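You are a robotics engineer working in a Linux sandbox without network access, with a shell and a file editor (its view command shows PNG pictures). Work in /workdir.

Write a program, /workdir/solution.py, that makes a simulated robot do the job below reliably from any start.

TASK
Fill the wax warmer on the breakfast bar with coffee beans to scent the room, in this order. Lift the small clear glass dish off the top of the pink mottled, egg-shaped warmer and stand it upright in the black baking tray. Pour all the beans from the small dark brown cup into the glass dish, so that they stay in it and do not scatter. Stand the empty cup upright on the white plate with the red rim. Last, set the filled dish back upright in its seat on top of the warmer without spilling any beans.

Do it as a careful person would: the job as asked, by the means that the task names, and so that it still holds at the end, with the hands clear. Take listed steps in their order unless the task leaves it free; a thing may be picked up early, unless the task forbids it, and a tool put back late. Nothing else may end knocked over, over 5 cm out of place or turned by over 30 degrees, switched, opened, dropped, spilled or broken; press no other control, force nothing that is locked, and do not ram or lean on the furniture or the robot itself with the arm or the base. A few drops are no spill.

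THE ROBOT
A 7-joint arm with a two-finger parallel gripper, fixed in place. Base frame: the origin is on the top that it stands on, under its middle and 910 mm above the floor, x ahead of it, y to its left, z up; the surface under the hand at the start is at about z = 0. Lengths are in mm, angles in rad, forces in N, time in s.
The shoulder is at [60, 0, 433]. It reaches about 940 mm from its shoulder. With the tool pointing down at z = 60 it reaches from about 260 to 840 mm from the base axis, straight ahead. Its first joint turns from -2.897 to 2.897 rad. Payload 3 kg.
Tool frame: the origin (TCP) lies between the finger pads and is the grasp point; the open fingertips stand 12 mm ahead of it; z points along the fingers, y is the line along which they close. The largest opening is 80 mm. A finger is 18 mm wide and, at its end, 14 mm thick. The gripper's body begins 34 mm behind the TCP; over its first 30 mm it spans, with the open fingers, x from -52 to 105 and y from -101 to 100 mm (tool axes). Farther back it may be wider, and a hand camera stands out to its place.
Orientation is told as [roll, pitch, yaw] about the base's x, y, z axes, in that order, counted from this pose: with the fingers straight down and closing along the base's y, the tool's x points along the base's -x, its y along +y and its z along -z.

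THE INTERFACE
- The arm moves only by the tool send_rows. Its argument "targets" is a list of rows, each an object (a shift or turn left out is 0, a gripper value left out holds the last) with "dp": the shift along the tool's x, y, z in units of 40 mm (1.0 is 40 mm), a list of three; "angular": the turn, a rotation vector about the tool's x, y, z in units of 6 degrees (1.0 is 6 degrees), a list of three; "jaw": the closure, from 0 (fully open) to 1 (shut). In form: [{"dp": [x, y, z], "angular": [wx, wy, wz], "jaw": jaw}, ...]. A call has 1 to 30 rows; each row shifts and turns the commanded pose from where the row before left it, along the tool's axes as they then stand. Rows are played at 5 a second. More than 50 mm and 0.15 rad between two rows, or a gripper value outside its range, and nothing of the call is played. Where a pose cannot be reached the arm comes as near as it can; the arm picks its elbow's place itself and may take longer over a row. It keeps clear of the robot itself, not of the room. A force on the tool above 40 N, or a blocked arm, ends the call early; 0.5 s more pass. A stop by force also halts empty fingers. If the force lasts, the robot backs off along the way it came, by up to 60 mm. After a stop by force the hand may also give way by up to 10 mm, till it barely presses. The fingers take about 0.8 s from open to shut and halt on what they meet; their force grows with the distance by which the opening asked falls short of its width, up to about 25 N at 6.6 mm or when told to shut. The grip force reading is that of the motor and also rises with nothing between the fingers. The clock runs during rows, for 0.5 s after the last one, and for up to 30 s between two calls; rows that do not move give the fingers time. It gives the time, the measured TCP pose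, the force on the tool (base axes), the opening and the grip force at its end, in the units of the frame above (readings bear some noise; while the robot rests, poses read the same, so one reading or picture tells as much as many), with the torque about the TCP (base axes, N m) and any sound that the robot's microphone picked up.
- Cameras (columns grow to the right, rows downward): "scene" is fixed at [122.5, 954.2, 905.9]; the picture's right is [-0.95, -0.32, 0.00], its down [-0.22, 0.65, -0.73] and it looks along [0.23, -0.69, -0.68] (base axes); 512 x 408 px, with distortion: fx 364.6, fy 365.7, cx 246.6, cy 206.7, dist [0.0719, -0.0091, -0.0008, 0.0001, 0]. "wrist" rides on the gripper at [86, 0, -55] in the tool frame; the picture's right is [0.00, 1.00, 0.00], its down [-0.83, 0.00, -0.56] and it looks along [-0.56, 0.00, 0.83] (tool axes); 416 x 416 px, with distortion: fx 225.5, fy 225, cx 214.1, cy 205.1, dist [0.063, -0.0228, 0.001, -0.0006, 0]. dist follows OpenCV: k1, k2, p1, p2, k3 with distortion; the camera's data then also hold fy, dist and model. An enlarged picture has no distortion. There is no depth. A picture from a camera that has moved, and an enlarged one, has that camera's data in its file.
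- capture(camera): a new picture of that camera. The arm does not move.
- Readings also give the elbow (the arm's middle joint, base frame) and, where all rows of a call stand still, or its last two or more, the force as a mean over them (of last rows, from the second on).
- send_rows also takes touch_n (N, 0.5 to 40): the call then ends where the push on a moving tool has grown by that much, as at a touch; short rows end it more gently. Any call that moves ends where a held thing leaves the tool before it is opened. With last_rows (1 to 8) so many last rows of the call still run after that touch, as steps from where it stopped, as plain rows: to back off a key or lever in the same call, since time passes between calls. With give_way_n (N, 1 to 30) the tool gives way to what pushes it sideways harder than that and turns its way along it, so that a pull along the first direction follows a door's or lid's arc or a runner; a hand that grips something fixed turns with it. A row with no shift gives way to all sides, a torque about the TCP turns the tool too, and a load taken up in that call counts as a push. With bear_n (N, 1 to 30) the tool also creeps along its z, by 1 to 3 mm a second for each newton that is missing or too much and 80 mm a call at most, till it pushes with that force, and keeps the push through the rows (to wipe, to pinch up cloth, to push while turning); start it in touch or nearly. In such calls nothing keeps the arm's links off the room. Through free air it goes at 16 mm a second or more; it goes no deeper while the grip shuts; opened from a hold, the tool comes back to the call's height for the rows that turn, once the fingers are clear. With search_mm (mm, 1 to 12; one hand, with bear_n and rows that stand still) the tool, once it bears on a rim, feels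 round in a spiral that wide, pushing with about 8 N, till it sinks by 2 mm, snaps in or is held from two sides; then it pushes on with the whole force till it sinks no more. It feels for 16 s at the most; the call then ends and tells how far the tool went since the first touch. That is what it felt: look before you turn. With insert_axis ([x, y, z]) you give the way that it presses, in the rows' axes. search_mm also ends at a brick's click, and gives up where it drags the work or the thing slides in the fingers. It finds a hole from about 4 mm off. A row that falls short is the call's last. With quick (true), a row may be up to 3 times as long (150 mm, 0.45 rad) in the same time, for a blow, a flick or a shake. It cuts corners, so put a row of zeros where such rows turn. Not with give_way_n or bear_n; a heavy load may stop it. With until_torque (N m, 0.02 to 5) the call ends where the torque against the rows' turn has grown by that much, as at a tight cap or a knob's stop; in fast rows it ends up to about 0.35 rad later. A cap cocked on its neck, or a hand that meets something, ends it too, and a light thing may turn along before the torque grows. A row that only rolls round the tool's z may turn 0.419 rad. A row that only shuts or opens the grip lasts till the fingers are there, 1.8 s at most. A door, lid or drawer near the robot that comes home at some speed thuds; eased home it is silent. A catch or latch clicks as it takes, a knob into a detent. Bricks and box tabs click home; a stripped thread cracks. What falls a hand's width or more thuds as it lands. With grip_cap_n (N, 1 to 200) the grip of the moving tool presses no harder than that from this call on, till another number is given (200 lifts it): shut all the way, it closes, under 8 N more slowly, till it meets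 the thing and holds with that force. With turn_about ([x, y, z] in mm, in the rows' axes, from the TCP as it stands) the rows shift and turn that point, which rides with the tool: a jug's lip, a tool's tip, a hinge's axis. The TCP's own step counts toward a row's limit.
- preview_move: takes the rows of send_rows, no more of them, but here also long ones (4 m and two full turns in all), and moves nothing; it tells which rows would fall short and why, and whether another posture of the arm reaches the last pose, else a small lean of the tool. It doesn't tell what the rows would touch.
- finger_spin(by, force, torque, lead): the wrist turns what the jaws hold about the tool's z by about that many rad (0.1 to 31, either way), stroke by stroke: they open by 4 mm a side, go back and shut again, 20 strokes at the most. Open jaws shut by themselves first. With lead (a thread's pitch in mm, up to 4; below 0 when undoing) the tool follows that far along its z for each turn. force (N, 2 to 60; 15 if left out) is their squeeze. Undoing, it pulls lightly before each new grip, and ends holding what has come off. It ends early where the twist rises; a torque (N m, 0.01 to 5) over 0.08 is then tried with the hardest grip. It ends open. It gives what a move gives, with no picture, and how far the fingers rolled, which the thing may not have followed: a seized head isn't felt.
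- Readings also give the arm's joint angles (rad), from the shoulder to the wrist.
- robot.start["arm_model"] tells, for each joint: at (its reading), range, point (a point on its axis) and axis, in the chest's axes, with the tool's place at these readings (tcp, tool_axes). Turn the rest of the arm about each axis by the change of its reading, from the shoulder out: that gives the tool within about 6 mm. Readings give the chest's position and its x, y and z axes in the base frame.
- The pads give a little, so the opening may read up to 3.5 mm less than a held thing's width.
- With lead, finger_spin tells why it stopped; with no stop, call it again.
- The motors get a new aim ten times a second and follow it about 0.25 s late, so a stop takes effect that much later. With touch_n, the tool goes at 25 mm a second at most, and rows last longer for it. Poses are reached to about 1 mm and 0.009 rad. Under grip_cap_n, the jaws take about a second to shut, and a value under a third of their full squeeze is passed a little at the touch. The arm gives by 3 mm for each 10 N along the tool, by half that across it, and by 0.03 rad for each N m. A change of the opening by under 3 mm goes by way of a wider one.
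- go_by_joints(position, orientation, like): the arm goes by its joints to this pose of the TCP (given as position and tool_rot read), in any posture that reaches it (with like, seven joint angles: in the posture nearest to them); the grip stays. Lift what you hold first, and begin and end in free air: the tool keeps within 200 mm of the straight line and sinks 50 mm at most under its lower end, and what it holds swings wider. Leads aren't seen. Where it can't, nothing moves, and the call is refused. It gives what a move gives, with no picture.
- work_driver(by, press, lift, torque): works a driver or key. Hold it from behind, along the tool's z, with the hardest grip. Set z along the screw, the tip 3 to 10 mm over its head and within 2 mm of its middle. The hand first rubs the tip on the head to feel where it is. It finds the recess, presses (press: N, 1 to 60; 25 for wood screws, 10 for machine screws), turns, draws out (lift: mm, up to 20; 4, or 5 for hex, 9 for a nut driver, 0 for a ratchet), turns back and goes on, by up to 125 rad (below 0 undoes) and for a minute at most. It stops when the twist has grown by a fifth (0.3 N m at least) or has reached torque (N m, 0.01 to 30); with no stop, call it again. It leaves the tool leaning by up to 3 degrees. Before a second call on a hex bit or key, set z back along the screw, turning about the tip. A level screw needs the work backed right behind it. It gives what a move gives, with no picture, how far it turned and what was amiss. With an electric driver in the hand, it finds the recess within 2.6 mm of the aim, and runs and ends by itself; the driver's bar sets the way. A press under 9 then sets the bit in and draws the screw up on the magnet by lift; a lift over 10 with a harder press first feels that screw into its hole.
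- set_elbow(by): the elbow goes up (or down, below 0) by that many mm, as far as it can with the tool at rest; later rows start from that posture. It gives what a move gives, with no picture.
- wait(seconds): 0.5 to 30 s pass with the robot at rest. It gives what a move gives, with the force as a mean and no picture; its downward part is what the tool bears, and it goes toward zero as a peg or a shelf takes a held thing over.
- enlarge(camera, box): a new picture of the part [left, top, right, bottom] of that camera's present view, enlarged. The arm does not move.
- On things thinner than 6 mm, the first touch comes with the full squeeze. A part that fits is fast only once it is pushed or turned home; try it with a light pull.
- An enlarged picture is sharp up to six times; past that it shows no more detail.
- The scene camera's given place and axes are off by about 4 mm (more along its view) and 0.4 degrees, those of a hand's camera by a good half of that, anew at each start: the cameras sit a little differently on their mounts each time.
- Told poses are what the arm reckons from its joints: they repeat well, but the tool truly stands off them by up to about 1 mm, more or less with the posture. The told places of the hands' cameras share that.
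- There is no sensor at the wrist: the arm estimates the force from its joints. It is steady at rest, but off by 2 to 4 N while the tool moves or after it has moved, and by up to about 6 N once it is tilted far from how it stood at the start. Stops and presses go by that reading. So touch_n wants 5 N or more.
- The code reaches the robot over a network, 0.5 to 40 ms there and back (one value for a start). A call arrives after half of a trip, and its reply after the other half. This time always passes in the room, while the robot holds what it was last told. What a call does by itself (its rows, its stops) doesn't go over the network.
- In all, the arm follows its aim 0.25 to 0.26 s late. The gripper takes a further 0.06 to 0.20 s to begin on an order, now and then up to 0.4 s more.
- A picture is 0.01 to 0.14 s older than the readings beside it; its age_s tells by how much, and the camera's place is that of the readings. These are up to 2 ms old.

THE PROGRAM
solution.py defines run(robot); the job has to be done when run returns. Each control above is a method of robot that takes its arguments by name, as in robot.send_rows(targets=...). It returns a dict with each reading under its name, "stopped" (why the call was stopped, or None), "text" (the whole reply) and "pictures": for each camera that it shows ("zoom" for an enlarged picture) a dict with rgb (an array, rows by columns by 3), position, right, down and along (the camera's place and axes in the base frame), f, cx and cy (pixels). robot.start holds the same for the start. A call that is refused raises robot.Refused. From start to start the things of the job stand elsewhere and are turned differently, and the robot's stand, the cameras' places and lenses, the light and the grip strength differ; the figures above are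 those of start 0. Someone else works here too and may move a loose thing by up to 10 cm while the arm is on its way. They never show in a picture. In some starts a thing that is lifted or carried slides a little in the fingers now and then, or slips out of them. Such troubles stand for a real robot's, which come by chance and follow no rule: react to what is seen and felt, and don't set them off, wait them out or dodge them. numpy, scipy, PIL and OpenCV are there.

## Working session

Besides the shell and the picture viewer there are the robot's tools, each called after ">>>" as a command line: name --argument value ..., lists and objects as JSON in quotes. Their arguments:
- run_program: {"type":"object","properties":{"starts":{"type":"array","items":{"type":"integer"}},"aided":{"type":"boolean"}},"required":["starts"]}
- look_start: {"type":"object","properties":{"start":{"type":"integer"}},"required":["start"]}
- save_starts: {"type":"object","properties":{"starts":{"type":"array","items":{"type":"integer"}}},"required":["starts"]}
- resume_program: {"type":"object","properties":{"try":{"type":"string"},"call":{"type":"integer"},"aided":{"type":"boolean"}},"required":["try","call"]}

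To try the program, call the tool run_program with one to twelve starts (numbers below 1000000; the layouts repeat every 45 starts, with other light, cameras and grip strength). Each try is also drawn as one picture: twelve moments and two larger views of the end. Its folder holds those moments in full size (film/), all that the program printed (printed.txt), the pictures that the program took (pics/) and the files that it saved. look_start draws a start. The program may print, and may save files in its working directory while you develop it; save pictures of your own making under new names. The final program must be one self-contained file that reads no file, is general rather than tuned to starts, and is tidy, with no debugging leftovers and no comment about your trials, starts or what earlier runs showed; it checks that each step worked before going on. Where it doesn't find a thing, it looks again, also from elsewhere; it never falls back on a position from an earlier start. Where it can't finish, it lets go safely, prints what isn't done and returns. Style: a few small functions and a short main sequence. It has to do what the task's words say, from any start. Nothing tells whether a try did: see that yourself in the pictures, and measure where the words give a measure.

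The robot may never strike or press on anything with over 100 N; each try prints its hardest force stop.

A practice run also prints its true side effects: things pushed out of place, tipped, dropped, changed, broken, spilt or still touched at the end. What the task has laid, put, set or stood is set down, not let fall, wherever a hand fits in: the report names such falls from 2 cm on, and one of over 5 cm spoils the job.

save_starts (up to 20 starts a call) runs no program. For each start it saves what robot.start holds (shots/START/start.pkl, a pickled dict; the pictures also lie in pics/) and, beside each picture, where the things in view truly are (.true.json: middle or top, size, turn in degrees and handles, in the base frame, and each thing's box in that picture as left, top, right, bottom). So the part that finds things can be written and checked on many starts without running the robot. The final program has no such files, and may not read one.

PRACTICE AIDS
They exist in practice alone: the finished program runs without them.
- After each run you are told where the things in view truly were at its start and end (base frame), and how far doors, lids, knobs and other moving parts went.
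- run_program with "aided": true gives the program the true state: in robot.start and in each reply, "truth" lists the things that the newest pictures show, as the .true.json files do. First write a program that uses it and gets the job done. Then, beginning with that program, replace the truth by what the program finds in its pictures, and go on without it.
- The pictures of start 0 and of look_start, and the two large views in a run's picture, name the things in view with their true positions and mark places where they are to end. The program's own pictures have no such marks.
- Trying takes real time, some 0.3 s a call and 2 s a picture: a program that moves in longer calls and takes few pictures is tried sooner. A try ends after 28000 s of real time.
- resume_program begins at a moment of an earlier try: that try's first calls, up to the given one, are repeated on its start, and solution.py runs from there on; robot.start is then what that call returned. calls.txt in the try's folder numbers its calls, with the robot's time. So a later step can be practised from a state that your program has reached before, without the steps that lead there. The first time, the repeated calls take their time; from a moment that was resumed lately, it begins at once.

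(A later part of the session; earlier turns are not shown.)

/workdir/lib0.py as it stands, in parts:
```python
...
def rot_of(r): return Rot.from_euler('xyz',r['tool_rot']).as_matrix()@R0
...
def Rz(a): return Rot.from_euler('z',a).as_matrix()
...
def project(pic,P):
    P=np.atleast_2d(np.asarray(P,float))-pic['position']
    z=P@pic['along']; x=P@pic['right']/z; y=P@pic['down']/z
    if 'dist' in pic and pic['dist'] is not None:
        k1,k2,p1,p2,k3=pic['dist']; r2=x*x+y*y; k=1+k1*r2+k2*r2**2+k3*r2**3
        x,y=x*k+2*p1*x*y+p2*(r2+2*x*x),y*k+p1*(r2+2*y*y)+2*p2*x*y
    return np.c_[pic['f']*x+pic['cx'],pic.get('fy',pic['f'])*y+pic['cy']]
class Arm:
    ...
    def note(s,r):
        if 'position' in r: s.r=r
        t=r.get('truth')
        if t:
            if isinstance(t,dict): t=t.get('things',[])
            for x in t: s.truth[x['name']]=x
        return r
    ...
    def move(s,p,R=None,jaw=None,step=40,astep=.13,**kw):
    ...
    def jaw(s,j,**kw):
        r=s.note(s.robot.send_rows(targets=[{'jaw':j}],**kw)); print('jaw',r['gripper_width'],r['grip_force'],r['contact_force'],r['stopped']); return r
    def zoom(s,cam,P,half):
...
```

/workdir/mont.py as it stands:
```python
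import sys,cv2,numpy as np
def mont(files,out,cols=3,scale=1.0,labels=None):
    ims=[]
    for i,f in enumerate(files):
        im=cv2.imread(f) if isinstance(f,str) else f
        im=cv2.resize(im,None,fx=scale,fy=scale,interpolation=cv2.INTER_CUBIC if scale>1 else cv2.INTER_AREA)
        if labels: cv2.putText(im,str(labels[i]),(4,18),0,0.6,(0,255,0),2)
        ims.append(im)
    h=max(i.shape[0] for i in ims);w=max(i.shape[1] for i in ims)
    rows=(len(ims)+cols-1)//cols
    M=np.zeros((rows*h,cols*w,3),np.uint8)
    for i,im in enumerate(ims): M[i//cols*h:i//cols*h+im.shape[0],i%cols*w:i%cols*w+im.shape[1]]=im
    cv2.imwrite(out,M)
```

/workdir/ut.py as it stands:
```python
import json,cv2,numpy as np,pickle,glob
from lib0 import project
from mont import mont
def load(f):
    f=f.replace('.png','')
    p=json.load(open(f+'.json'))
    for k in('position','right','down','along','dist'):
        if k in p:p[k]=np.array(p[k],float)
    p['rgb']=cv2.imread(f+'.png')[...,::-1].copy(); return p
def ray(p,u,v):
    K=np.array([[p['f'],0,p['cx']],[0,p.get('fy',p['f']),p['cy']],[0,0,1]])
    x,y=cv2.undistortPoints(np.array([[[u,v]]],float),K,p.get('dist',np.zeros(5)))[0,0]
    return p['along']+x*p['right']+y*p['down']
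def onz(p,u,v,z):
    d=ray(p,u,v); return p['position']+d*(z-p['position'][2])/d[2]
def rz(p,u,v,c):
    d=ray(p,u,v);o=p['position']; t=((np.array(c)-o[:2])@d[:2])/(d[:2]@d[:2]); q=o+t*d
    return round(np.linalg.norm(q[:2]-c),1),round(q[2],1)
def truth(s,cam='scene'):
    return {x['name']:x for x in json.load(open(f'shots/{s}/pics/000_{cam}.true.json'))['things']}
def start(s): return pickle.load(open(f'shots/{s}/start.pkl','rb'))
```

View /workdir/v/a.png

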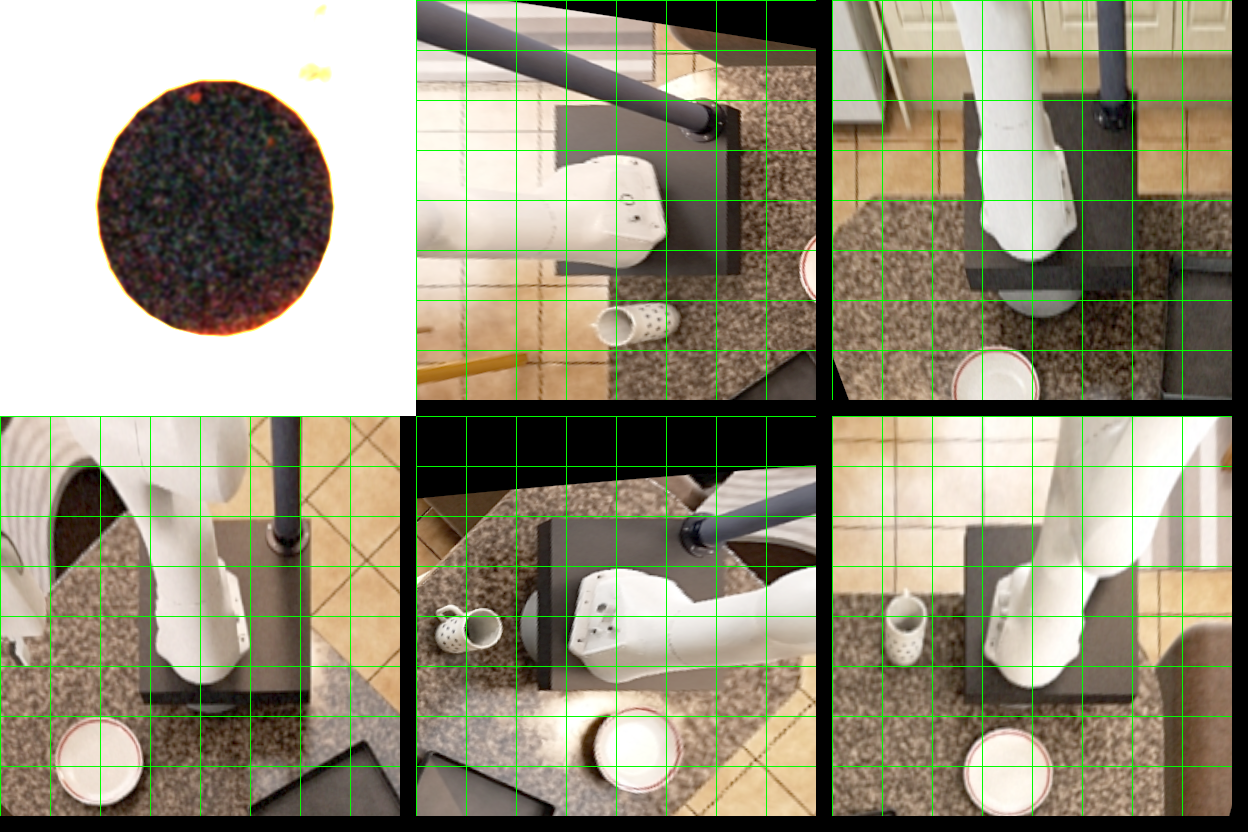

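```bash
cd /workdir; cat lib0.py > solution.py; cat >> solution.py <<'E'
def run(robot):
    a=Arm(robot)
    cam=robot.start['pictures']['scene']['position']
    P=np.array([520,-50,400.])
    v=(P+[0,0,60]-cam); v/=np.linalg.norm(v)
    z=np.array([0,0,-1.]); z-=v*(z@v); z/=np.linalg.norm(z)
    R=np.c_[np.cross(v,z),v,z]
    a.move(P,R); a.zoom('scene',P-60*z,110); a.zoom('scene',P-150*z,220)
    a.move(P,R@Rz(np.pi/2)); a.zoom('scene',P-60*z,110); a.zoom('scene',P-150*z,220)
    a.jaw(1); a.zoom('scene',P-20*z,50)
    r=robot.preview_move(targets=[{'dp':[0,0,3]},{'dp':[0,20,0]},{'angular':[0,0,25]}]); print(r)
    r=robot.preview_move(targets=[{'dp':[0,0,1]},{'dp':[0,1,0]}]); print(r)
    r=a.note(robot.go_by_joints(position=[500,0,300],orientation=[0,0,0])); print(r['text'])
    robot.capture(camera='wrist')
    print(robot.wait(seconds=1)['text'])
E
```

```text
(no output)
```

>>> run_program --starts '[16]' --aided true

```text
start 16: the program ran to its end; ended at 12 s after 18 calls; force stops 0; side effects: none; picture: runs/005_start16/film.png
truly, at the start (base frame, mm): wax dish middle [679.0, 410.0, 185.0], turned -45.0 degrees; baking tray middle [418.0, 331.0, 13.0], turned 46.0 degrees; coffee bean cup middle [650.0, 144.0, 38.0], turned 111.0 degrees; side plate middle [320.0, -85.0, 12.0], turned 69.0 degrees
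truly, at the end (base frame, mm): wax dish middle [679.0, 410.0, 185.0], turned -45.0 degrees; baking tray middle [418.0, 331.0, 13.0], turned 46.0 degrees; coffee bean cup middle [650.0, 144.0, 38.0], turned 111.0 degrees; side plate middle [320.0, -85.0, 12.0], turned 69.0 degrees; spotted mug middle [487.0, -203.0, 46.0], turned -45.0 degrees
fall short': 'row 2, 3 (row 2: the arm is stretched; short by 438.0 mm and 0.0 rad; no clear posture reaches the last pose from here)', 'truth': [{'name': 'wax dish', 'centre': [679.0, 410.0, 185.0], 'size': [86.0, 86.0, 40.0], 'yaw': -45.0, 'tilt': 0, 'foot_top_z': [165.0, 205.0]}, {'name': 'baking tray', 'centre': [418.0, 331.0, 13.0], 'size': [300.0, 220.0, 25.0], 'yaw': 46.0, 'tilt': 0, 'foot_top_z': [0.0, 25.0]}, {'name': 'coffee bean cup', 'centre': [650.0, 144.0, 38.0], 'size': [72.0, 68.0, 75.0], 'yaw': 111.0, 'tilt': 0, 'foot_top_z': [0.0, 75.0]}, {'name': 'side plate', 'centre': [320.0, -85.0, 12.0], 'size': [190.0, 190.0, 24.0], 'yaw': 69.0, 'tilt': 0, 'foot_top_z': [0.0, 24.0]}, {'name': 'spotted mug', 'centre': [487.0, -203.0, 46.0], 'size': [116.0, 78.0, 92.0], 'yaw': -45.0, 'tilt': 0, 'foot_top_z': [0.0, 92.0], 'handles': [[523.0, -240.0, 49.0]]}], 'pictures': {}}
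{'stopped': None, 'text': 'every row is in reach', 'every row is in reach': '', 'truth': [{'name': 'wax dish', 'centre': [679.0, 410.0, 185.0], 'size': [86.0, 86.0, 40.0], 'yaw': -45.0, 'tilt': 0, 'foot_top_z': [165.0, 205.0]}, {'name': 'baking tray', 'centre': [418.0, 331.0, 13.0], 'size': [300.0, 220.0, 25.0], 'yaw': 46.0, 'tilt': 0, 'foot_top_z': [0.0, 25.0]}, {'name': 'coffee bean cup', 'centre': [650.0, 144.0, 38.0], 'size': [72.0, 68.0, 75.0], 'yaw': 111.0, 'tilt': 0, 'foot_top_z': [0.0, 75.0]}, {'name': 'side plate', 'centre': [320.0, -85.0, 12.0], 'size': [190.0, 190.0, 24.0], 'yaw': 69.0, 'tilt': 0, 'foot_top_z': [0.0, 24.0]}, {'name': 'spotted mug', 'centre': [487.0, -203.0, 46.0], 'size': [116.0, 78.0, 92.0], 'yaw': -45.0, 'tilt': 0, 'foot_top_z': [0.0, 92.0], 'handles': [[523.0, -240.0, 49.0]]}], 'pictures': {}}
time_s: 10.2
position: [500.1, -0.2, 300.2]
tool_rot: [-0.005, 0.002, 0.0]
contact_force: [0.1, -0.1, 2.2]
wrist_torque: [0.09, 0.0, 0.16]
gripper_width: 0.0
grip_force: 17.4
joint angles: [0.171, -0.108, -0.173, 2.574, -0.038, 0.675, 0.03]
elbow: [107.9, -6.2, 756.0]
chest position: [-0.1, 0.1, 433.0]
chest axes: [[1.0, 0.0, 0.0], [0.0, 1.0, 0.0], [0.0, 0.0, 1.0]]
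time_s: 11.8
position: [500.1, -0.2, 300.3]
tool_rot: [-0.005, 0.002, -0.002]
contact_force: [0.3, 0.0, 2.0]
mean force: [0.18, -0.07, 2.25]
wrist_torque: [0.05, 0.06, 0.13]
gripper_width: 0.0
grip_force: 17.3
joint angles: [0.171, -0.108, -0.173, 2.574, -0.038, 0.675, 0.031]
elbow: [107.9, -6.2, 756.0]
chest position: [-0.1, 0.1, 433.0]
chest axes: [[1.0, 0.0, 0.0], [0.0, 1.0, 0.0], [0.0, 0.0, 1.0]]
```

```bash
cd /workdir; cut -c1-420 runs/005_start16/printed.txt | head -4; cat > t.py <<'E'
from ut import *
from lib0 import *
import re
f=sorted(glob.glob('runs/005_start16/pics/*zoom*.png'))
L=[l for l in open('runs/005_start16/printed.txt') if l.startswith('move')]
def pose(l):
    g=re.findall(r'\[([^\]]*)\]',l); return np.array(eval(g[1])),rot_of({'tool_rot':[float(x) for x in g[2].split()]})
ims=[]
for fi,li,ax,half,zc in[(0,0,0,130,-70),(1,0,0,220,-150),(2,1,1,130,-70),(4,1,1,50,-20)]:
    p=load(f[fi]);P,R=pose(L[li]);n=520
    g=(np.mgrid[0:n,0:n].reshape(2,-1).T/n*2-1)*half
    Q=P+np.outer(g[:,0]+zc,R[:,2])+np.outer(g[:,1],R[:,ax])
    uv=project(p,Q).astype(np.float32).reshape(n,n,2)
    im=cv2.remap(p['rgb'][...,::-1].copy(),uv[...,0],uv[...,1],1)
    st=20 if half<200 else 50
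    for k in range(-400,400,st):
        x=int((k/half+1)/2*n);y=int(((k-zc)/half+1)/2*n)
        cv2.line(im,(x,0),(x,n),(0,200,0),1);cv2.line(im,(0,y),(n,y),(0,200,0),1)
        cv2.putText(im,str(k),(x,n-5),0,.4,(255,0,0),1);cv2.putText(im,str(k),(0,y),0,.4,(255,0,0),1)
    ims.append(im)
mont(ims,'v/a.png',2)
E
python3 t.py
```

```text
move [520. -50. 400.] -> [520.0, -50.5, 399.7] [-0.555  0.     0.215] F [-1.0, 2.6, 0.7] w 80.0 0.0 None
move [520. -50. 400.] -> [520.2, -50.0, 399.6] [-0.003 -0.557 -1.353] F [0.1, 2.2, 0.5] w 80.0 0.0 None
jaw 0.0 17.5 [0.3, 2.2, 0.8] None
{'stopped': None, 'text': 'would fall short: row 2, 3 (row 2: the arm is stretched; short by 438.0 mm and 0.0 rad; no clear posture reaches the last pose from here)', 'would fall short': 'row 2, 3 (row 2: the arm is stretched; short by 438.0 mm and 0.0 rad; no clear posture reaches the last pose from here)', 'truth': [{'name': 'wax dish', 'centre': [679.0, 410.0, 185.0], 'size': [86.0, 86.0, 40.0], 'yaw': -45.0, 'til
```

View /workdir/v/a.png

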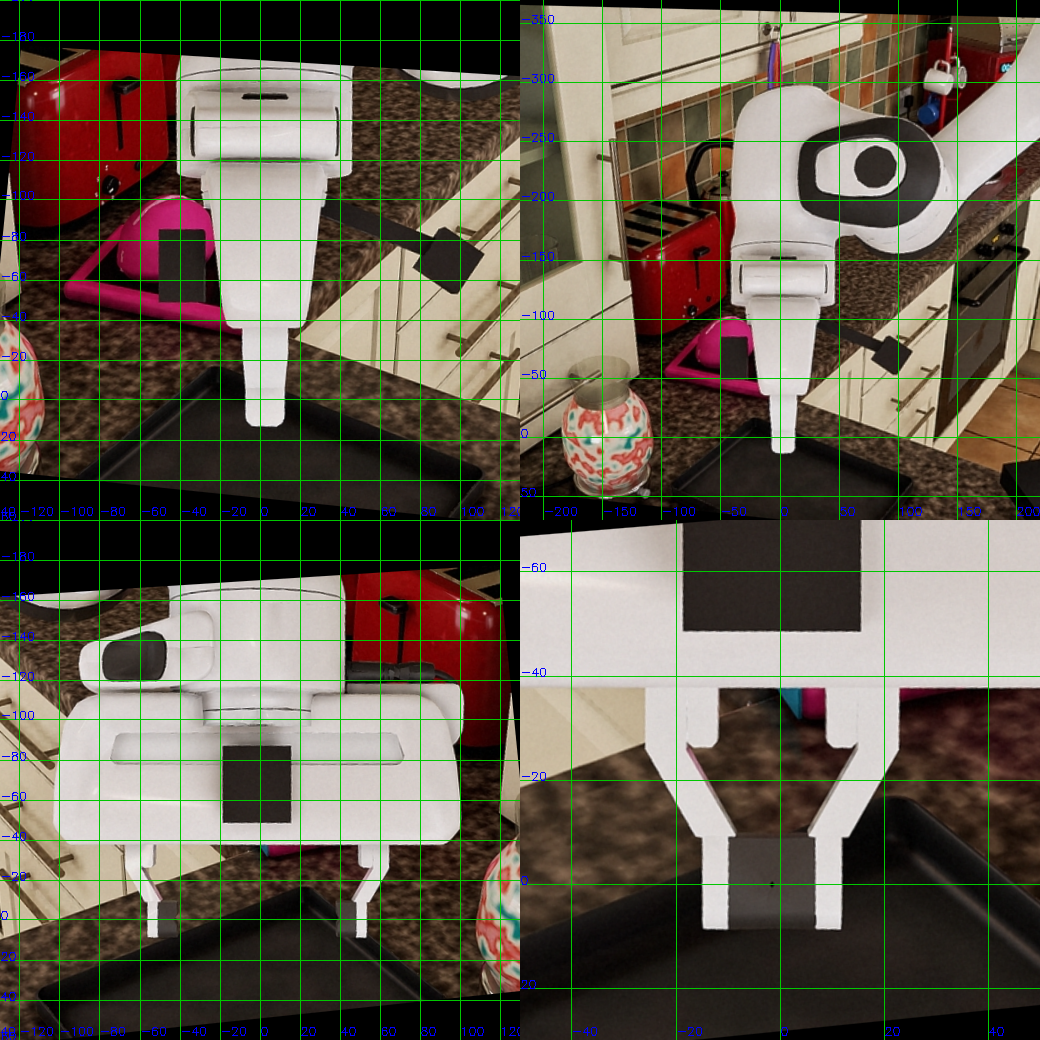

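```bash
cd /workdir; mkdir -p src; cat > src/head.py <<'E'
"""Fill the wax warmer's glass dish with the coffee beans from the brown cup.

A pose is [x, y, z, heading, tilt, roll]: the fingers lean by tilt from straight down
toward the heading, with the hand camera underneath, and roll about the heading.
Lengths are in mm and angles in rad, in the robot's base frame.
"""
import cv2
import numpy as np
from scipy import ndimage, optimize
from scipy.spatial.transform import Rotation

# Sizes of the things.
WARMER_R, WARMER_H, SEAT_R = 70, 165, 40
DISH_R, DISH_H, DISH_FLARE = 43, 40, 0.105
CUP_R, CUP_H = 35, 75
PLATE_R, PLATE_H, PLATE_FLOOR = 95, 24, 6
TRAY_HALF, TRAY_H, TRAY_FLOOR = np.array([150, 110]), 25, 3
MUG_R, MUG_H = 39, 92

# The robot: its shoulder, and balls (x, y, z, radius) that cover the hand in the tool frame.
SHOULDER = np.array([60.0, 0.0, 433.0])
TOOL_DOWN = np.diag([-1.0, 1.0, -1.0])
UP = np.array([0.0, 0.0, 1.0])
HAND = np.array([(0, y, z, r) for y in (-80, -40, 0, 40, 80) for z, r in ((-58, 27), (-110, 36))]
                + [(92, 0, -70, 19), (60, 0, -84, 12), (-40, 0, -61, 17), (-40, 0, -76, 17),
                   (0, 0, -150, 48), (0, 0, -200, 52), (0, 0, -250, 52)], float)
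CUP_TILT = np.radians(45)


class Failed(Exception):
    """A step of the job could not be done."""

E
cat > src/motion.py <<'E'

# ---------------------------------------------------------------- poses and routes

def direction(heading):
    return np.array([np.cos(heading), np.sin(heading), 0.0])


def bearing(point):
    return np.arctan2(point[1] - SHOULDER[1], point[0] - SHOULDER[0])


def at_height(point, z):
    return np.array([point[0], point[1], z], float)


def shifted(pose, shift):
    return np.r_[pose[:3] + shift, pose[3:]]


def raised_to(pose, z):
    return shifted(pose, UP * max(0.0, z - pose[2]))


def axes(pose):
    """The tool's axes as columns, for one pose or many."""
    angles = np.asarray(pose)[..., [3, 5, 4]] * [1, 1, -1]
    return Rotation.from_euler("ZXY", angles).as_matrix() @ TOOL_DOWN


def between(a, b, shares):
    """Poses on the way from a to b; the way curves round the robot's column."""
    ends = np.array([np.r_[np.hypot(*(p[:2] - SHOULDER[:2])), bearing(p), p[2:]] for p in (a, b)])
    way = ends[0] + np.outer(shares, ends[1] - ends[0])
    way[:, :2] = SHOULDER[:2] + way[:, :1] * np.c_[np.cos(way[:, 1]), np.sin(way[:, 1])]
    return way


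def eased(a, b, step, turn):
    """Poses from a to b that start and end gently, at most step and turn apart."""
    way = between(a, b, np.linspace(0, 1, 9))
    length = 8 * np.linalg.norm(np.diff(way[:, :3], axis=0), axis=1).max()
    count = int(np.ceil(1.6 * max(length / step, np.abs(b - a)[3:].sum() / turn, 0.5)))
    return between(a, b, 0.5 - 0.5 * np.cos(np.pi * np.arange(1, count + 1) / count))


def rows_along(poses):
    frames = axes(poses)
    shifts = np.einsum("nji,nj->ni", frames[:-1], np.diff(np.array(poses)[:, :3], axis=0))
    turns = Rotation.from_matrix(frames[:-1].transpose(0, 2, 1) @ frames[1:]).as_rotvec(degrees=True)
    return [{"dp": (s / 40).tolist(), "angular": (t / 6).tolist()} for s, t in zip(shifts, turns)]


def forward(model, joints):
    """For many postures: a point on each joint's axis, the axes, the TCP and the tool's axes."""
    turn, shift = np.tile(np.eye(3), (len(joints), 1, 1)), np.tile(UP * SHOULDER[2], (len(joints), 1))
    points, spins = [], []
    for point, axis, angle in zip(np.array(model["point"]), np.array(model["axis"]), (joints - model["at"]).T):
        points.append(turn @ point + shift)
        spins.append(turn @ axis)
        turn = turn @ Rotation.from_rotvec(np.outer(angle, axis)).as_matrix()
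        shift = points[-1] - turn @ point
    tool = turn @ np.array(model["tool_axes"]).T
    return np.stack(points, 1), np.stack(spins, 1), turn @ model["tcp"] + shift, tool


def follow(model, joints, poses):
    """The postures nearest to the given ones that reach the poses, and by how much they miss."""
    goal, (low, high) = axes(poses), np.array(model["range"]).T
    for _ in range(8):
        points, spins, tcp, tool = forward(model, joints)
        miss = np.c_[poses[:, :3] - tcp, 300 * Rotation.from_matrix(goal @ tool.transpose(0, 2, 1)).as_rotvec()]
        effect = np.concatenate([np.cross(spins, tcp[:, None] - points), 300 * spins], 2)
        step = effect @ np.linalg.solve(effect.transpose(0, 2, 1) @ effect + 400 * np.eye(6), miss[..., None])
        joints = np.clip(joints + step[..., 0] / np.maximum(1, np.abs(step).max(1) / 0.3), low, high)
    return joints, np.linalg.norm(miss, axis=1)


def block(centre, height, radius=0, half=(0, 0), yaw=0.0, berth=40):
    """An upright obstacle with a rounded rectangular outline, and the berth to give it."""
    return np.r_[centre[:2], height, radius, half, yaw, berth]


def room_left(balls, radii, blocks):
    """For each set of balls, the least gap to any block, as a share of that block's berth."""
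    x, y, height, radius, half_x, half_y, yaw, berth = np.array(blocks).T
    dx, dy = balls[..., 0, None] - x, balls[..., 1, None] - y
    aside = np.hypot(np.maximum(np.abs(dx * np.cos(yaw) + dy * np.sin(yaw)) - half_x, 0),
                     np.maximum(np.abs(dy * np.cos(yaw) - dx * np.sin(yaw)) - half_y, 0)) - radius
    above = balls[..., 2, None] - height
    gap = np.where((aside > 0) & (above > 0), np.hypot(aside, above), np.maximum(aside, above))
    return ((gap - radii[:, None]) / berth).min((1, 2))


def strain(model, joints, blocks):
    """How bad each posture is: near an obstacle, a joint's end, full stretch or a straight wrist."""
    points, spins, tcp, tool = forward(model, joints)
    hand = tcp[:, None] + HAND[:, :3] @ tool.transpose(0, 2, 1)
    forearm = points[:, 5, None] + np.linspace(0, 1, 5)[:, None] * (points[:, 3] - points[:, 5])[:, None]
    room = room_left(np.concatenate([hand, forearm], 1), np.r_[HAND[:, 3], [70] * 5], blocks)
    low, high = np.array(model["range"]).T
    spare = np.minimum(joints - low, high - joints).min(1)
    stretch = np.linalg.norm(points[:, 5] - SHOULDER, axis=1)
    return (10 * np.maximum(1 - room, 0) ** 2 + 4 * np.maximum(1 - spare / 0.5, 0) ** 2
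            + 2 * np.maximum((stretch - 680) / 40, 0) ** 2)


def route_costs(model, joints, start, routes, blocks):
    """Plays routes (equally long lists of poses) on the arm's model and rates each by its worst moment."""
    routes = np.array([[start, *route] for route in routes])
    joints, worst, travel = np.tile(joints, (len(routes), 1)), 0, 0
    for leg in range(routes.shape[1] - 1):
        change = np.abs(routes[:, leg + 1] - routes[:, leg]).max(0)
        count = int(np.ceil(max(change[:3].max() / 50, change[3:].max() / 0.25, 1)))
        ways = np.array([between(r[leg], r[leg + 1], np.arange(1, count + 1) / count) for r in routes])
        for poses in ways.transpose(1, 0, 2):
            before, (joints, miss) = joints, follow(model, joints, poses)
            worst = np.maximum(worst, strain(model, joints, blocks) + 2 * miss)
            travel = travel + np.linalg.norm(joints - before, axis=1)
    return worst + 0.3 * strain(model, joints, blocks) + 0.03 * travel

E
cat > t.py <<'E'
exec(open('src/head.py').read()+open('src/motion.py').read())
from ut import truth,start
import time
def dish_grip(foot,heading,tilt,side):
    p=foot+UP*(DISH_H-10)+side*40.7*direction(heading+np.pi/2)
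    return np.r_[p,heading,tilt,-side*DISH_FLARE]
def cup_grip(foot,h): return np.r_[foot+UP*(CUP_H-11)-2*direction(h),h,CUP_TILT,0]
def pour_pose(dish,h,a):
    lift=np.interp(np.degrees(a),[0,40,60,90,112,125],[100,45,24,9,7,15])
    lip=dish+UP*(DISH_H+lift)-22*direction(h)
    f,u=-CUP_R-2,-11
    return np.r_[lip+direction(h)*(f*np.cos(a)+u*np.sin(a))+UP*(u*np.cos(a)-f*np.sin(a)),h,CUP_TILT-a,0]
def play(m,q,p,route):
    q=np.array([q])
    for b in route:
        for x in eased(p,b,40,.13): q,miss=follow(m,q,x[None])
        p=b
    return q[0],p
T=np.radians(np.arange(-120,211,15))
for s in range(45):
    d=start(s);t=truth(s);m=d['arm_model'];q=np.array(d['joint angles']);p=np.r_[d['position'],0,0,0]
    W,Tr,C,P=[at_height(t[k]['centre'],0) for k in('wax dish','baking tray','coffee bean cup','side plate')]
    yaw=np.radians(t['wax dish']['yaw']);ex,ey=direction(yaw),direction(yaw+np.pi/2)
    B=[block([0,0],0,5000,berth=15),block([-22,47],100,half=(175,175),berth=25),block(SHOULDER,480,85,berth=25),block(W,150,WARMER_R,berth=15),block(W+ey*340,2000,half=(260,200),yaw=yaw),
       block(W+300*ex-570*ey,92,70),block(Tr,25,half=TRAY_HALF,yaw=np.radians(t['baking tray']['yaw']),berth=10),block(P,24,95,berth=10)]
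    out=f'{s} ';t0=time.time()
    def pick(name,opts,mk,B):
        global q,p,out
        R=[mk(*o) for o in opts];c=route_costs(m,q,p,R,B);i=c.argmin()
        q,p=play(m,q,p,R[i]); out+=f'| {name} {np.round(np.degrees(opts[i][:2])).astype(int)} {c[i]:.1f} n{(c<1).sum()}'; return opts[i]
    Bc=B+[block(C,75,36,berth=25)]
    S=W+UP*165
    h,tl,sd=pick('dish',[(h,tl,sd) for h in T for tl in np.radians([-45,-30,0,12,24]) for sd in(1,-1)],lambda h,tl,sd:[dish_grip(S+UP*z,h+bearing(W),tl,sd) for z in(60,0)],Bc)
    q,p=play(m,q,p,[shifted(p,UP*30)])
    pick('tray',[(h,) for h in T],lambda h:[dish_grip(Tr+UP*z,h+bearing(Tr),tl,sd) for z in(195,3)],Bc)
    q,p=play(m,q,p,[shifted(p,UP*150)])
    pick('cup',[(h,) for h in T],lambda h:[shifted(cup_grip(C,h+bearing(C)),z*UP-b*direction(h+bearing(C))) for z,b in((130,40),(40,40),(0,0))],B)
    q,p=play(m,q,p,[shifted(p,UP*120)])
    pick('pour',[(h,) for h in T],lambda h:[raised_to(pour_pose(Tr+3*UP,h+bearing(Tr),0),185)]+[pour_pose(Tr+3*UP,h+bearing(Tr),np.radians(a)) for a in(0,60,90,125,60,0)],B)
    q,p=play(m,q,p,[raised_to(p,185)])
    pick('plate',[(h,) for h in T],lambda h:[cup_grip(P+UP*z,h+bearing(P)) for z in(120,6)],B)
    print(out,round(time.time()-t0,1))
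E
python3 t.py
```

```text
0 | dish [30 12] 0.1 n86| tray [0] 0.1 n21| cup [210] 0.2 n10| pour [90] 0.3 n7| plate [90] 0.0 n10 1.0
1 | dish [60 12] 0.0 n83| tray [75] 0.1 n22| cup [75] 0.1 n9| pour [90] 0.2 n7| plate [165] 0.5 n2 0.8
2 | dish [-30 -30] 0.0 n27| tray [60] 1.4 n0| cup [105] 1.4 n0| pour [120] 228.7 n0| plate [105] 0.1 n4 1.0
3 | dish [-30  12] 0.1 n84| tray [105] 0.1 n13| cup [105] 0.1 n11| pour [120] 0.3 n3| plate [120] 0.0 n9 0.9
4 | dish [-45   0] 0.0 n107| tray [90] 0.4 n9| cup [135] 0.5 n1| pour [75] 1.1 n0| plate [195] 0.5 n6 0.9
5 | dish [30 24] 0.1 n86| tray [60] 0.1 n19| cup [75] 0.1 n7| pour [90] 0.3 n2| plate [120] 0.0 n11 0.9
6 | dish [135 -45] 0.1 n20| tray [75] 2.4 n0| cup [90] 0.1 n7| pour [90] 0.2 n4| plate [135] 0.0 n9 0.9
7 | dish [-75   0] 0.0 n97| tray [90] 1.2 n0| cup [120] 0.8 n6| pour [135] 44.5 n0| plate [180] 0.5 n5 1.0
8 | dish [-75  12] 0.0 n85| tray [-75] 0.1 n20| cup [210] 0.5 n3| pour [60] 0.5 n3| plate [135] 0.5 n6 1.0
9 | dish [60 24] 0.1 n50| tray [135] 0.1 n16| cup [105] 0.0 n13| pour [90] 0.3 n4| plate [195] 0.8 n4 0.9
10 | dish [15 12] 0.1 n84| tray [15] 0.1 n21| cup [120] 0.1 n12| pour [90] 0.2 n6| plate [165] 0.3 n3 0.9
11 | dish [-45  12] 0.1 n86| tray [-30] 0.1 n20| cup [195] 0.2 n11| pour [75] 0.3 n4| plate [75] 0.0 n11 0.9
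12 | dish [-60  24] 0.1 n87| tray [15] 0.1 n15| cup [210] 0.1 n12| pour [90] 0.6 n2| plate [105] 0.1 n10 0.9
13 | dish [-60  24] 0.1 n88| tray [45] 0.1 n13| cup [75] 0.1 n11| pour [90] 0.2 n7| plate [90] 0.0 n11 0.9
14 | dish [-15  12] 0.1 n86| tray [0] 0.1 n20| cup [60] 0.1 n14| pour [75] 0.2 n6| plate [75] 0.1 n11 0.8
15 | dish [150 -45] 0.2 n8| tray [75] 2.4 n0| cup [0] 4.3 n0| pour [90] 0.3 n8| plate [195] 0.1 n6 1.0
16 | dish [-45   0] 0.1 n105| tray [-30] 0.1 n21| cup [-45] 0.2 n8| pour [-60] 1.9 n0| plate [-90] 7.4 n0 0.9
17 | dish [-75 -30] 0.1 n111| tray [0] 0.1 n16| cup [30] 0.7 n1| pour [75] 0.8 n1| plate [150] 0.3 n7 0.9
18 | dish [45 12] 0.1 n112| tray [195] 0.1 n6| cup [195] 0.1 n4| pour [105] 0.5 n3| plate [165] 0.1 n8 1.0
19 | dish [150 -45] 0.4 n3| tray [-15] 2.5 n0| cup [15] 0.7 n1| pour [90] 2.4 n0| plate [120] 1.5 n0 0.9
20 | dish [ 90 -30] 0.1 n104| tray [45] 0.1 n18| cup [60] 0.1 n6| pour [75] 0.5 n2| plate [120] 0.6 n4 0.8
21 | dish [150 -45] 1.1 n0| tray [90] 2.4 n0| cup [90] 0.1 n11| pour [105] 0.2 n3| plate [195] 0.2 n6 0.8
22 | dish [-75  12] 0.1 n104| tray [120] 0.9 n3| cup [105] 0.5 n5| pour [75] 2.0 n0| plate [210] 1.8 n0 0.9
23 | dish [-15  12] 0.0 n108| tray [120] 1.1 n0| cup [120] 0.6 n7| pour [75] 3.0 n0| plate [150] 1.3 n0 0.9
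24 | dish [30 24] 0.1 n60| tray [120] 0.1 n15| cup [210] 0.1 n3| pour [105] 0.3 n8| plate [180] 0.1 n6 0.9
25 | dish [-30   0] 0.1 n108| tray [0] 0.1 n21| cup [75] 0.1 n5| pour [90] 0.3 n6| plate [180] 0.1 n6 0.8
26 | dish [60 24] 0.1 n51| tray [120] 0.1 n17| cup [105] 0.0 n13| pour [90] 0.4 n3| plate [180] 1.0 n0 0.8
27 | dish [-60  24] 0.1 n59| tray [30] 0.1 n14| cup [30] 0.9 n2| pour [60] 1.2 n0| plate [210] 0.8 n5 0.9
28 | dish [150 -45] 0.6 n3| tray [75] 2.4 n0| cup [165] 0.1 n4| pour [90] 0.5 n3| plate [135] 0.0 n9 0.9
29 | dish [-30  24] 0.1 n59| tray [135] 0.1 n10| cup [45] 0.3 n4| pour [75] 2.1 n0| plate [210] 1.0 n0 0.9
30 | dish [60 24] 0.1 n51| tray [120] 0.1 n17| cup [75] 0.0 n6| pour [90] 0.4 n3| plate [120] 0.0 n11 0.8
31 | dish [-90 -45] 0.1 n112| tray [-45] 2.4 n0| cup [45] 0.2 n6| pour [90] 0.3 n5| plate [210] 0.2 n2 0.9
32 | dish [-30   0] 0.1 n111| tray [90] 2.7 n0| cup [180] 2.1 n0| pour [210] 126.7 n0| plate [210] 3.9 n0 0.9
33 | dish [-60  24] 0.1 n105| tray [150] 0.3 n9| cup [135] 0.1 n8| pour [75] 22.2 n0| plate [210] 1.9 n0 0.9
34 | dish [-45  12] 0.1 n105| tray [0] 0.1 n21| cup [105] 0.1 n12| pour [90] 0.3 n7| plate [150] 0.0 n8 0.8
35 | dish [-30  12] 0.1 n85| tray [-15] 0.1 n20| cup [150] 0.1 n6| pour [75] 0.3 n5| plate [105] 0.1 n10 0.8
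36 | dish [-15  24] 0.1 n66| tray [30] 0.1 n15| cup [210] 0.2 n6| pour [90] 0.3 n6| plate [195] 0.4 n4 0.9
37 | dish [-60   0] 0.1 n103| tray [45] 0.1 n16| cup [150] 0.1 n11| pour [90] 0.4 n4| plate [150] 0.1 n8 0.9
38 | dish [-45  24] 0.1 n62| tray [-75] 0.1 n16| cup [-60] 0.1 n3| pour [-45] 1.5 n0| plate [-120] 35.6 n0 0.8
39 | dish [-30  12] 0.1 n86| tray [-15] 0.0 n20| cup [105] 0.1 n10| pour [90] 1.0 n0| plate [90] 0.2 n10 0.8
40 | dish [150 -45] 0.1 n13| tray [60] 2.4 n0| cup [60] 0.1 n5| pour [75] 0.5 n3| plate [180] 0.7 n5 0.9
41 | dish [30  0] 0.1 n105| tray [-15] 0.1 n15| cup [-60] 0.1 n13| pour [-75] 0.6 n2| plate [-120] 8.9 n0 0.8
42 | dish [-60  24] 0.1 n87| tray [30] 0.1 n16| cup [135] 0.1 n6| pour [75] 0.3 n3| plate [135] 0.1 n7 0.8
43 | dish [30 24] 0.1 n60| tray [120] 0.1 n15| cup [75] 0.0 n3| pour [90] 0.2 n7| plate [180] 0.1 n6 0.9
44 | dish [120 -45] 0.1 n50| tray [60] 2.4 n0| cup [75] 0.1 n9| pour [90] 0.7 n2| plate [165] 0.1 n8 0.8
```

```bash
cd /workdir; cat > src/aided1.py <<'E'
def project(pic,P):
    P=np.atleast_2d(np.asarray(P,float))-pic['position']
    z=P@pic['along']; x=P@pic['right']/z; y=P@pic['down']/z
    if 'dist' in pic and pic['dist'] is not None:
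        k1,k2,p1,p2,k3=pic['dist']; r2=x*x+y*y; k=1+k1*r2+k2*r2**2+k3*r2**3
        x,y=x*k+2*p1*x*y+p2*(r2+2*x*x),y*k+p1*(r2+2*y*y)+2*p2*x*y
    return np.c_[pic['f']*x+pic['cx'],pic.get('fy',pic['f'])*y+pic['cy']]
class Arm:
    def __init__(self, robot):
        self.robot, self.model = robot, robot.start["arm_model"]
        self.truth={}
        self.pose=np.zeros(6)
        self.note(robot.start, self.pose)
    def tr(self,r):
        for x in r.get('truth') or []: self.truth[x['name']]=x
        return r
    def note(self, reply, near):
        self.tr(reply)
        self.reading = reply
        turn = Rotation.from_euler("xyz", reply["tool_rot"]).as_euler("ZXY")[[0, 2, 1]] * [1, -1, 1]
        turn += 2 * np.pi * np.round((near[3:] - turn) / (2 * np.pi))
        self.pose = np.r_[reply["position"], turn]
        return reply
    def play(self, poses, **options):
        for first in range(0, len(poses), 30):
            part = poses[first:first + 30]
            reply = self.note(self.robot.send_rows(targets=rows_along([self.pose, *part]), **options), part[-1])
            if reply["stopped"]:
                break
        print(f"{reply['time_s']} to",np.round(poses[-1][:3]),np.round(np.degrees(poses[-1][3:])),'err',np.round(self.pose-poses[-1],2)[:3],'F',reply['contact_force'],'w',reply['gripper_width'],'q',np.round(reply['joint angles'],2).tolist(),reply['stopped'] or '', [l for l in reply['text'].split('\n') if 'sound' in l] or '')
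        return reply["stopped"]
    def go(self, *route, step=45, turn=0.13, **options):
        for pose in route:
            s=self.play(eased(self.pose, pose, step, turn), **options)
            if s: return s
    def jaws(self, width, **o):
        r=self.note(self.robot.send_rows(targets=[{"jaw": 1 - width / 80}],**o), self.pose)
        print('jaws',r['gripper_width'],r['grip_force'],r['contact_force'],r['stopped'])
    def best(self, routes, blocks):
        c=route_costs(self.model,self.reading['joint angles'],self.pose,routes,blocks); print('cost',c.min())
        return routes[c.argmin()]
    def zoom(s,P,half):
        pic=s.robot.start['pictures']['scene']
        u,v=project(pic,P)[0]
        h=max(half*pic['f']/((np.array(P)-pic['position'])@pic['along']),20)
        H,W=pic['rgb'].shape[:2]
        box=[int(max(0,u-h)),int(max(0,v-h)),int(min(W,u+h)),int(min(H,v+h))]
        s.tr(s.robot.enlarge(camera='scene',box=box))
        print('   truth',[(k[:4],s.truth[k]['centre'],s.truth[k]['tilt']) for k in('wax dish','coffee bean cup')])
def dish_grip(foot,heading,tilt,side):
    p=foot+UP*(DISH_H-10)+side*40.7*direction(heading+np.pi/2)
    return np.r_[p,heading,tilt,-side*DISH_FLARE]
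def cup_grip(foot,h): return np.r_[foot+UP*(CUP_H-11)-2*direction(h),h,CUP_TILT,0]
def pour_pose(dish,h,a):
    lift=np.interp(np.degrees(a),[0,40,60,90,112,125],[100,45,24,9,7,15])
    lip=dish+UP*(DISH_H+lift)-22*direction(h)
    f,u=-CUP_R-2,-11
    return np.r_[lip+direction(h)*(f*np.cos(a)+u*np.sin(a))+UP*(u*np.cos(a)-f*np.sin(a)),h,CUP_TILT-a,0]
def run(robot):
    a=Arm(robot);t=a.truth
    T=np.radians(np.arange(-120,211,15))
    W,Tr,C,P=[at_height(t[k]['centre'],0) for k in('wax dish','baking tray','coffee bean cup','side plate')]
    yaw=np.radians(t['wax dish']['yaw']);ex,ey=direction(yaw),direction(yaw+np.pi/2)
    B=[block([0,0],0,5000,berth=15),block([-22,47],100,half=(175,175),berth=25),block(SHOULDER,480,85,berth=25),block(W,150,WARMER_R,berth=15),block(W+ey*340,2000,half=(260,200),yaw=yaw),
       block(W+300*ex-570*ey,92,70),block(Tr,25,half=TRAY_HALF,yaw=np.radians(t['baking tray']['yaw']),berth=10),block(P,24,95,berth=10)]
    Bc=B+[block(C,75,36,berth=25)]
    S=W+UP*165
    a.jaws(30)
    r=a.best([[dish_grip(S+UP*z,h+bearing(W),tl,sd) for z in(60,0)] for h in T for tl in np.radians([-45,-30,0,12,24]) for sd in(1,-1)],Bc)
    tl,sd=r[0][4],-np.sign(r[0][5])
    a.go(r[0]);a.go(r[1],step=15);a.jaws(0);a.zoom(S+20*UP,80)
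    a.go(shifted(a.pose,UP*30),step=10);a.zoom(S+50*UP,80);robot.capture(camera='wrist')
    r=a.best([[dish_grip(Tr+UP*z,h+bearing(Tr),tl,sd) for z in(195,15,-5)] for h in T],Bc)
    a.go(*r[:2]);a.zoom(Tr+30*UP,80);a.go(r[2],step=3,touch_n=5);a.zoom(Tr+30*UP,80)
    a.jaws(30);a.go(shifted(a.pose,UP*150));a.zoom(Tr+30*UP,80);robot.capture(camera='wrist');a.jaws(80)
    a.tr(robot.capture(camera='scene'));C=at_height(t['coffee bean cup']['centre'],0)
    r=a.best([[shifted(cup_grip(C,h+bearing(C)),z*UP-b*direction(h+bearing(C))) for z,b in((130,40),(40,40),(0,0))] for h in T],B)
    a.go(*r[:2]);robot.capture(camera='wrist');a.go(r[2],step=12);a.jaws(0);a.zoom(C+UP*60,90);a.go(shifted(a.pose,UP*120),step=25);a.zoom(C+UP*180,90);robot.capture(camera='wrist')
    a.tr(robot.capture(camera='scene'));D=np.array(t['wax dish']['centre'])-20*UP
    r=a.best([[raised_to(pour_pose(D,h+bearing(Tr),0),185)]+[pour_pose(D,h+bearing(Tr),np.radians(x)) for x in(0,60,90,125,60,0)] for h in T],B)
    a.go(*r[:2]);h=r[0][3]
    for lo,hi,st in((0,60,5),(60,85,2),(85,95,1),(95,105,1),(105,115,1),(115,125,2)):
        a.play([pour_pose(D,h,np.radians(x)) for x in np.arange(lo,hi+.1,st)]);a.zoom(D+UP*50,80)
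    robot.capture(camera='wrist')
    a.play([pour_pose(D,h,np.radians(x)) for x in np.arange(125,-1,-5)]);a.go(r[0]);a.zoom(D+UP*20,60)
    a.tr(robot.capture(camera='scene'));P=at_height(t['side plate']['centre'],0)
    r=a.best([[cup_grip(P+UP*z,h+bearing(P)) for z in(120,22,0)] for h in T],B)
    a.go(*r[:2]);a.go(r[2],step=3,touch_n=5);a.zoom(P+UP*50,110);a.jaws(80)
    a.go(shifted(a.pose,40*UP-40*direction(a.pose[3])),step=15);a.go(raised_to(a.pose,185));a.zoom(P+UP*50,110)
    a.tr(robot.capture(camera='scene'));D=np.array(t['wax dish']['centre'])-20*UP
    a.jaws(24)
    r=a.best([[dish_grip(D+UP*z,h+bearing(Tr),tl,sd) for z in(155,50,0)] for h in T],B+[block(P,85,40)])
    a.go(r[0]);robot.capture(camera='wrist');a.go(r[1]);robot.capture(camera='wrist');a.go(r[2],step=12);a.jaws(0);a.zoom(D+UP*30,80);a.go(shifted(a.pose,UP*195),step=25)
    r=a.best([[dish_grip(S+UP*z,h+bearing(W),tl,sd) for z in(33,10,-6)] for h in T],B)
    a.go(*r[:2],step=30);a.zoom(S+20*UP,80);robot.capture(camera='wrist');a.go(r[2],step=3,touch_n=5);a.jaws(24);a.go(shifted(a.pose,UP*60),step=15);a.zoom(S+20*UP,80);robot.capture(camera='wrist')
E
cat src/head.py src/motion.py src/aided1.py > solution.py
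```

```text
(no output)
```

>>> run_program --starts '[25]' --aided true

```text
start 25: the program ran to its end; ended at 99 s after 76 calls; force stops 0; side effects: none; picture: runs/006_start25/film.png
truly, at the start (base frame, mm): wax dish middle [679.0, 410.0, 185.0], turned -45.0 degrees; baking tray middle [470.0, 216.0, 13.0], turned -10.0 degrees; coffee bean cup middle [648.0, 11.0, 38.0], turned 97.0 degrees; side plate middle [223.0, -210.0, 12.0], turned 110.0 degrees
truly, at the end (base frame, mm): wax dish middle [679.0, 414.0, 185.0], turned -12.0 degrees; baking tray middle [470.0, 216.0, 13.0], turned -10.0 degrees; coffee bean cup middle [223.0, -211.0, 47.0], turned 149.0 degrees; side plate middle [223.0, -210.0, 12.0], turned 110.0 degrees; wax warmer middle [679.0, 410.0, 83.0], turned -45.0 degrees; odds and ends drawer middle [869.0, 615.0, 64.0], slid to 0.0 (shut 0.0, open 220.0); tumbler middle [769.0, 753.0, 216.0], turned -26.0 degrees; tumbler middle [904.0, 679.0, 216.0], turned -45.0 degrees; hard earphone case middle [456.0, 718.0, 62.0], turned -25.0 degrees; pink tablet middle [442.0, 704.0, 11.0], turned -57.0 degrees; wax warmer cord middle [993.0, 539.0, 7.0]
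truly, parts that move: wax warmer button slides from 0 (shut) to 3 (open) mm: -0 at the start, -0 to -0 on the way, -0 at the end; odds and ends drawer slides from 0 (shut) to 220 (open) mm: 0 at the start, 0 to 0 on the way, 0 at the end
.0 q [-1.73, 0.7, 0.67, 2.48, -0.57, 1.03, -2.7]  
68.5 to [ 224. -212.   64.] [128.  45.   0.] err [-0.03 -0.72  9.1 ] F [0.6, 0.5, 0.7] w 71.0 q [-1.71, 0.73, 0.64, 2.46, -0.59, 1.01, -2.7] stopped in row 9: the force on the tool changed by as much as was asked; the commanded pose now lies on the row's line, as far along as the tool got 
   truth [('wax ', [473.0, 216.0, 24.0], 0), ('coff', [223.0, -211.0, 47.0], 1)]
jaws 80.0 0.0 [0.1, 0.9, -0.6] None
71.4 to [ 250. -243.  113.] [128.  45.   0.] err [-0.68 -0.22 -0.2 ] F [0.6, 2.7, -0.9] w 80.0 q [-1.73, 0.66, 0.72, 2.39, -0.49, 1.13, -2.75]  
72.6 to [ 249. -243.  185.] [128.  45.   0.] err [ 0.2 -0.2 -0.3] F [1.0, 0.5, -1.1] w 80.0 q [-1.83, 0.44, 0.88, 2.45, -0.33, 1.24, -2.86]  
   truth [('wax ', [473.0, 216.0, 24.0], 0), ('coff', [223.0, -211.0, 47.0], 0)]
jaws 24.6 0.0 [1.6, 0.3, -0.2] None
cost 0.07450990813305082
82.1 to [439. 238. 189.] [238.   0.   6.] err [-0.37 -0.1  -0.3 ] F [0.5, -2.4, 0.2] w 24.6 q [-0.73, 0.62, 1.18, 2.49, -1.2, 0.71, -2.72]  
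83.5 to [439. 238.  84.] [238.   0.   6.] err [-0.17  0.1  -0.2 ] F [-0.7, 0.1, 1.8] w 24.6 q [-0.46, 0.85, 0.85, 2.36, -1.52, 0.66, -2.51]  
85.4 to [439. 238.  34.] [238.   0.   6.] err [0.43 0.2  0.1 ] F [-0.3, 0.4, 1.2] w 24.6 q [-0.38, 0.97, 0.74, 2.28, -1.65, 0.65, -2.44]  
jaws 4.7 33.2 [-0.7, 0.0, 0.8] None
   truth [('wax ', [473.0, 221.0, 24.0], 0), ('coff', [223.0, -211.0, 47.0], 0)]
89.5 to [439. 238. 229.] [238.  -0.   6.] err [-0.6  0.   0.4] F [0.1, 0.7, -0.4] w 4.7 q [-0.88, 0.54, 1.37, 2.52, -1.03, 0.73, -2.83]  
cost 0.05137849009460723
93.2 to [643. 428. 228.] [244.   0.   6.] err [-0.17  0.65 -0.4 ] F [-1.4, -0.5, -1.4] w 4.7 q [-0.03, 1.05, 0.98, 1.44, -1.03, 1.14, -3.11]  
94.1 to [643. 428. 205.] [244.   0.   6.] err [ 0.43 -0.05 -0.4 ] F [0.5, -1.0, -1.0] w 4.7 q [-0.02, 1.08, 0.95, 1.44, -1.05, 1.11, -3.1]  
   truth [('wax ', [679.0, 415.0, 195.0], 0), ('coff', [223.0, -211.0, 47.0], 0)]
96.1 to [643. 428. 189.] [244.   0.   6.] err [0.53 0.35 5.9 ] F [-0.1, -1.0, 2.0] w 4.7 q [-0.01, 1.1, 0.94, 1.43, -1.06, 1.1, -3.09] stopped in row 7: the force on the tool changed by as much as was asked; the commanded pose now lies on the row's line, as far along as the tool got 
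jaws 23.8 0.0 [-0.8, -0.6, 1.3] None
99.0 to [643. 429. 255.] [243.  -0.   6.] err [-0.1 -0.9  0.9] F [-0.5, -1.6, -0.5] w 23.8 q [-0.04, 1.0, 0.99, 1.44, -0.99, 1.17, -3.12]  
   truth [('wax ', [679.0, 414.0, 185.0], 0), ('coff', [223.0, -211.0, 47.0], 0)]
```

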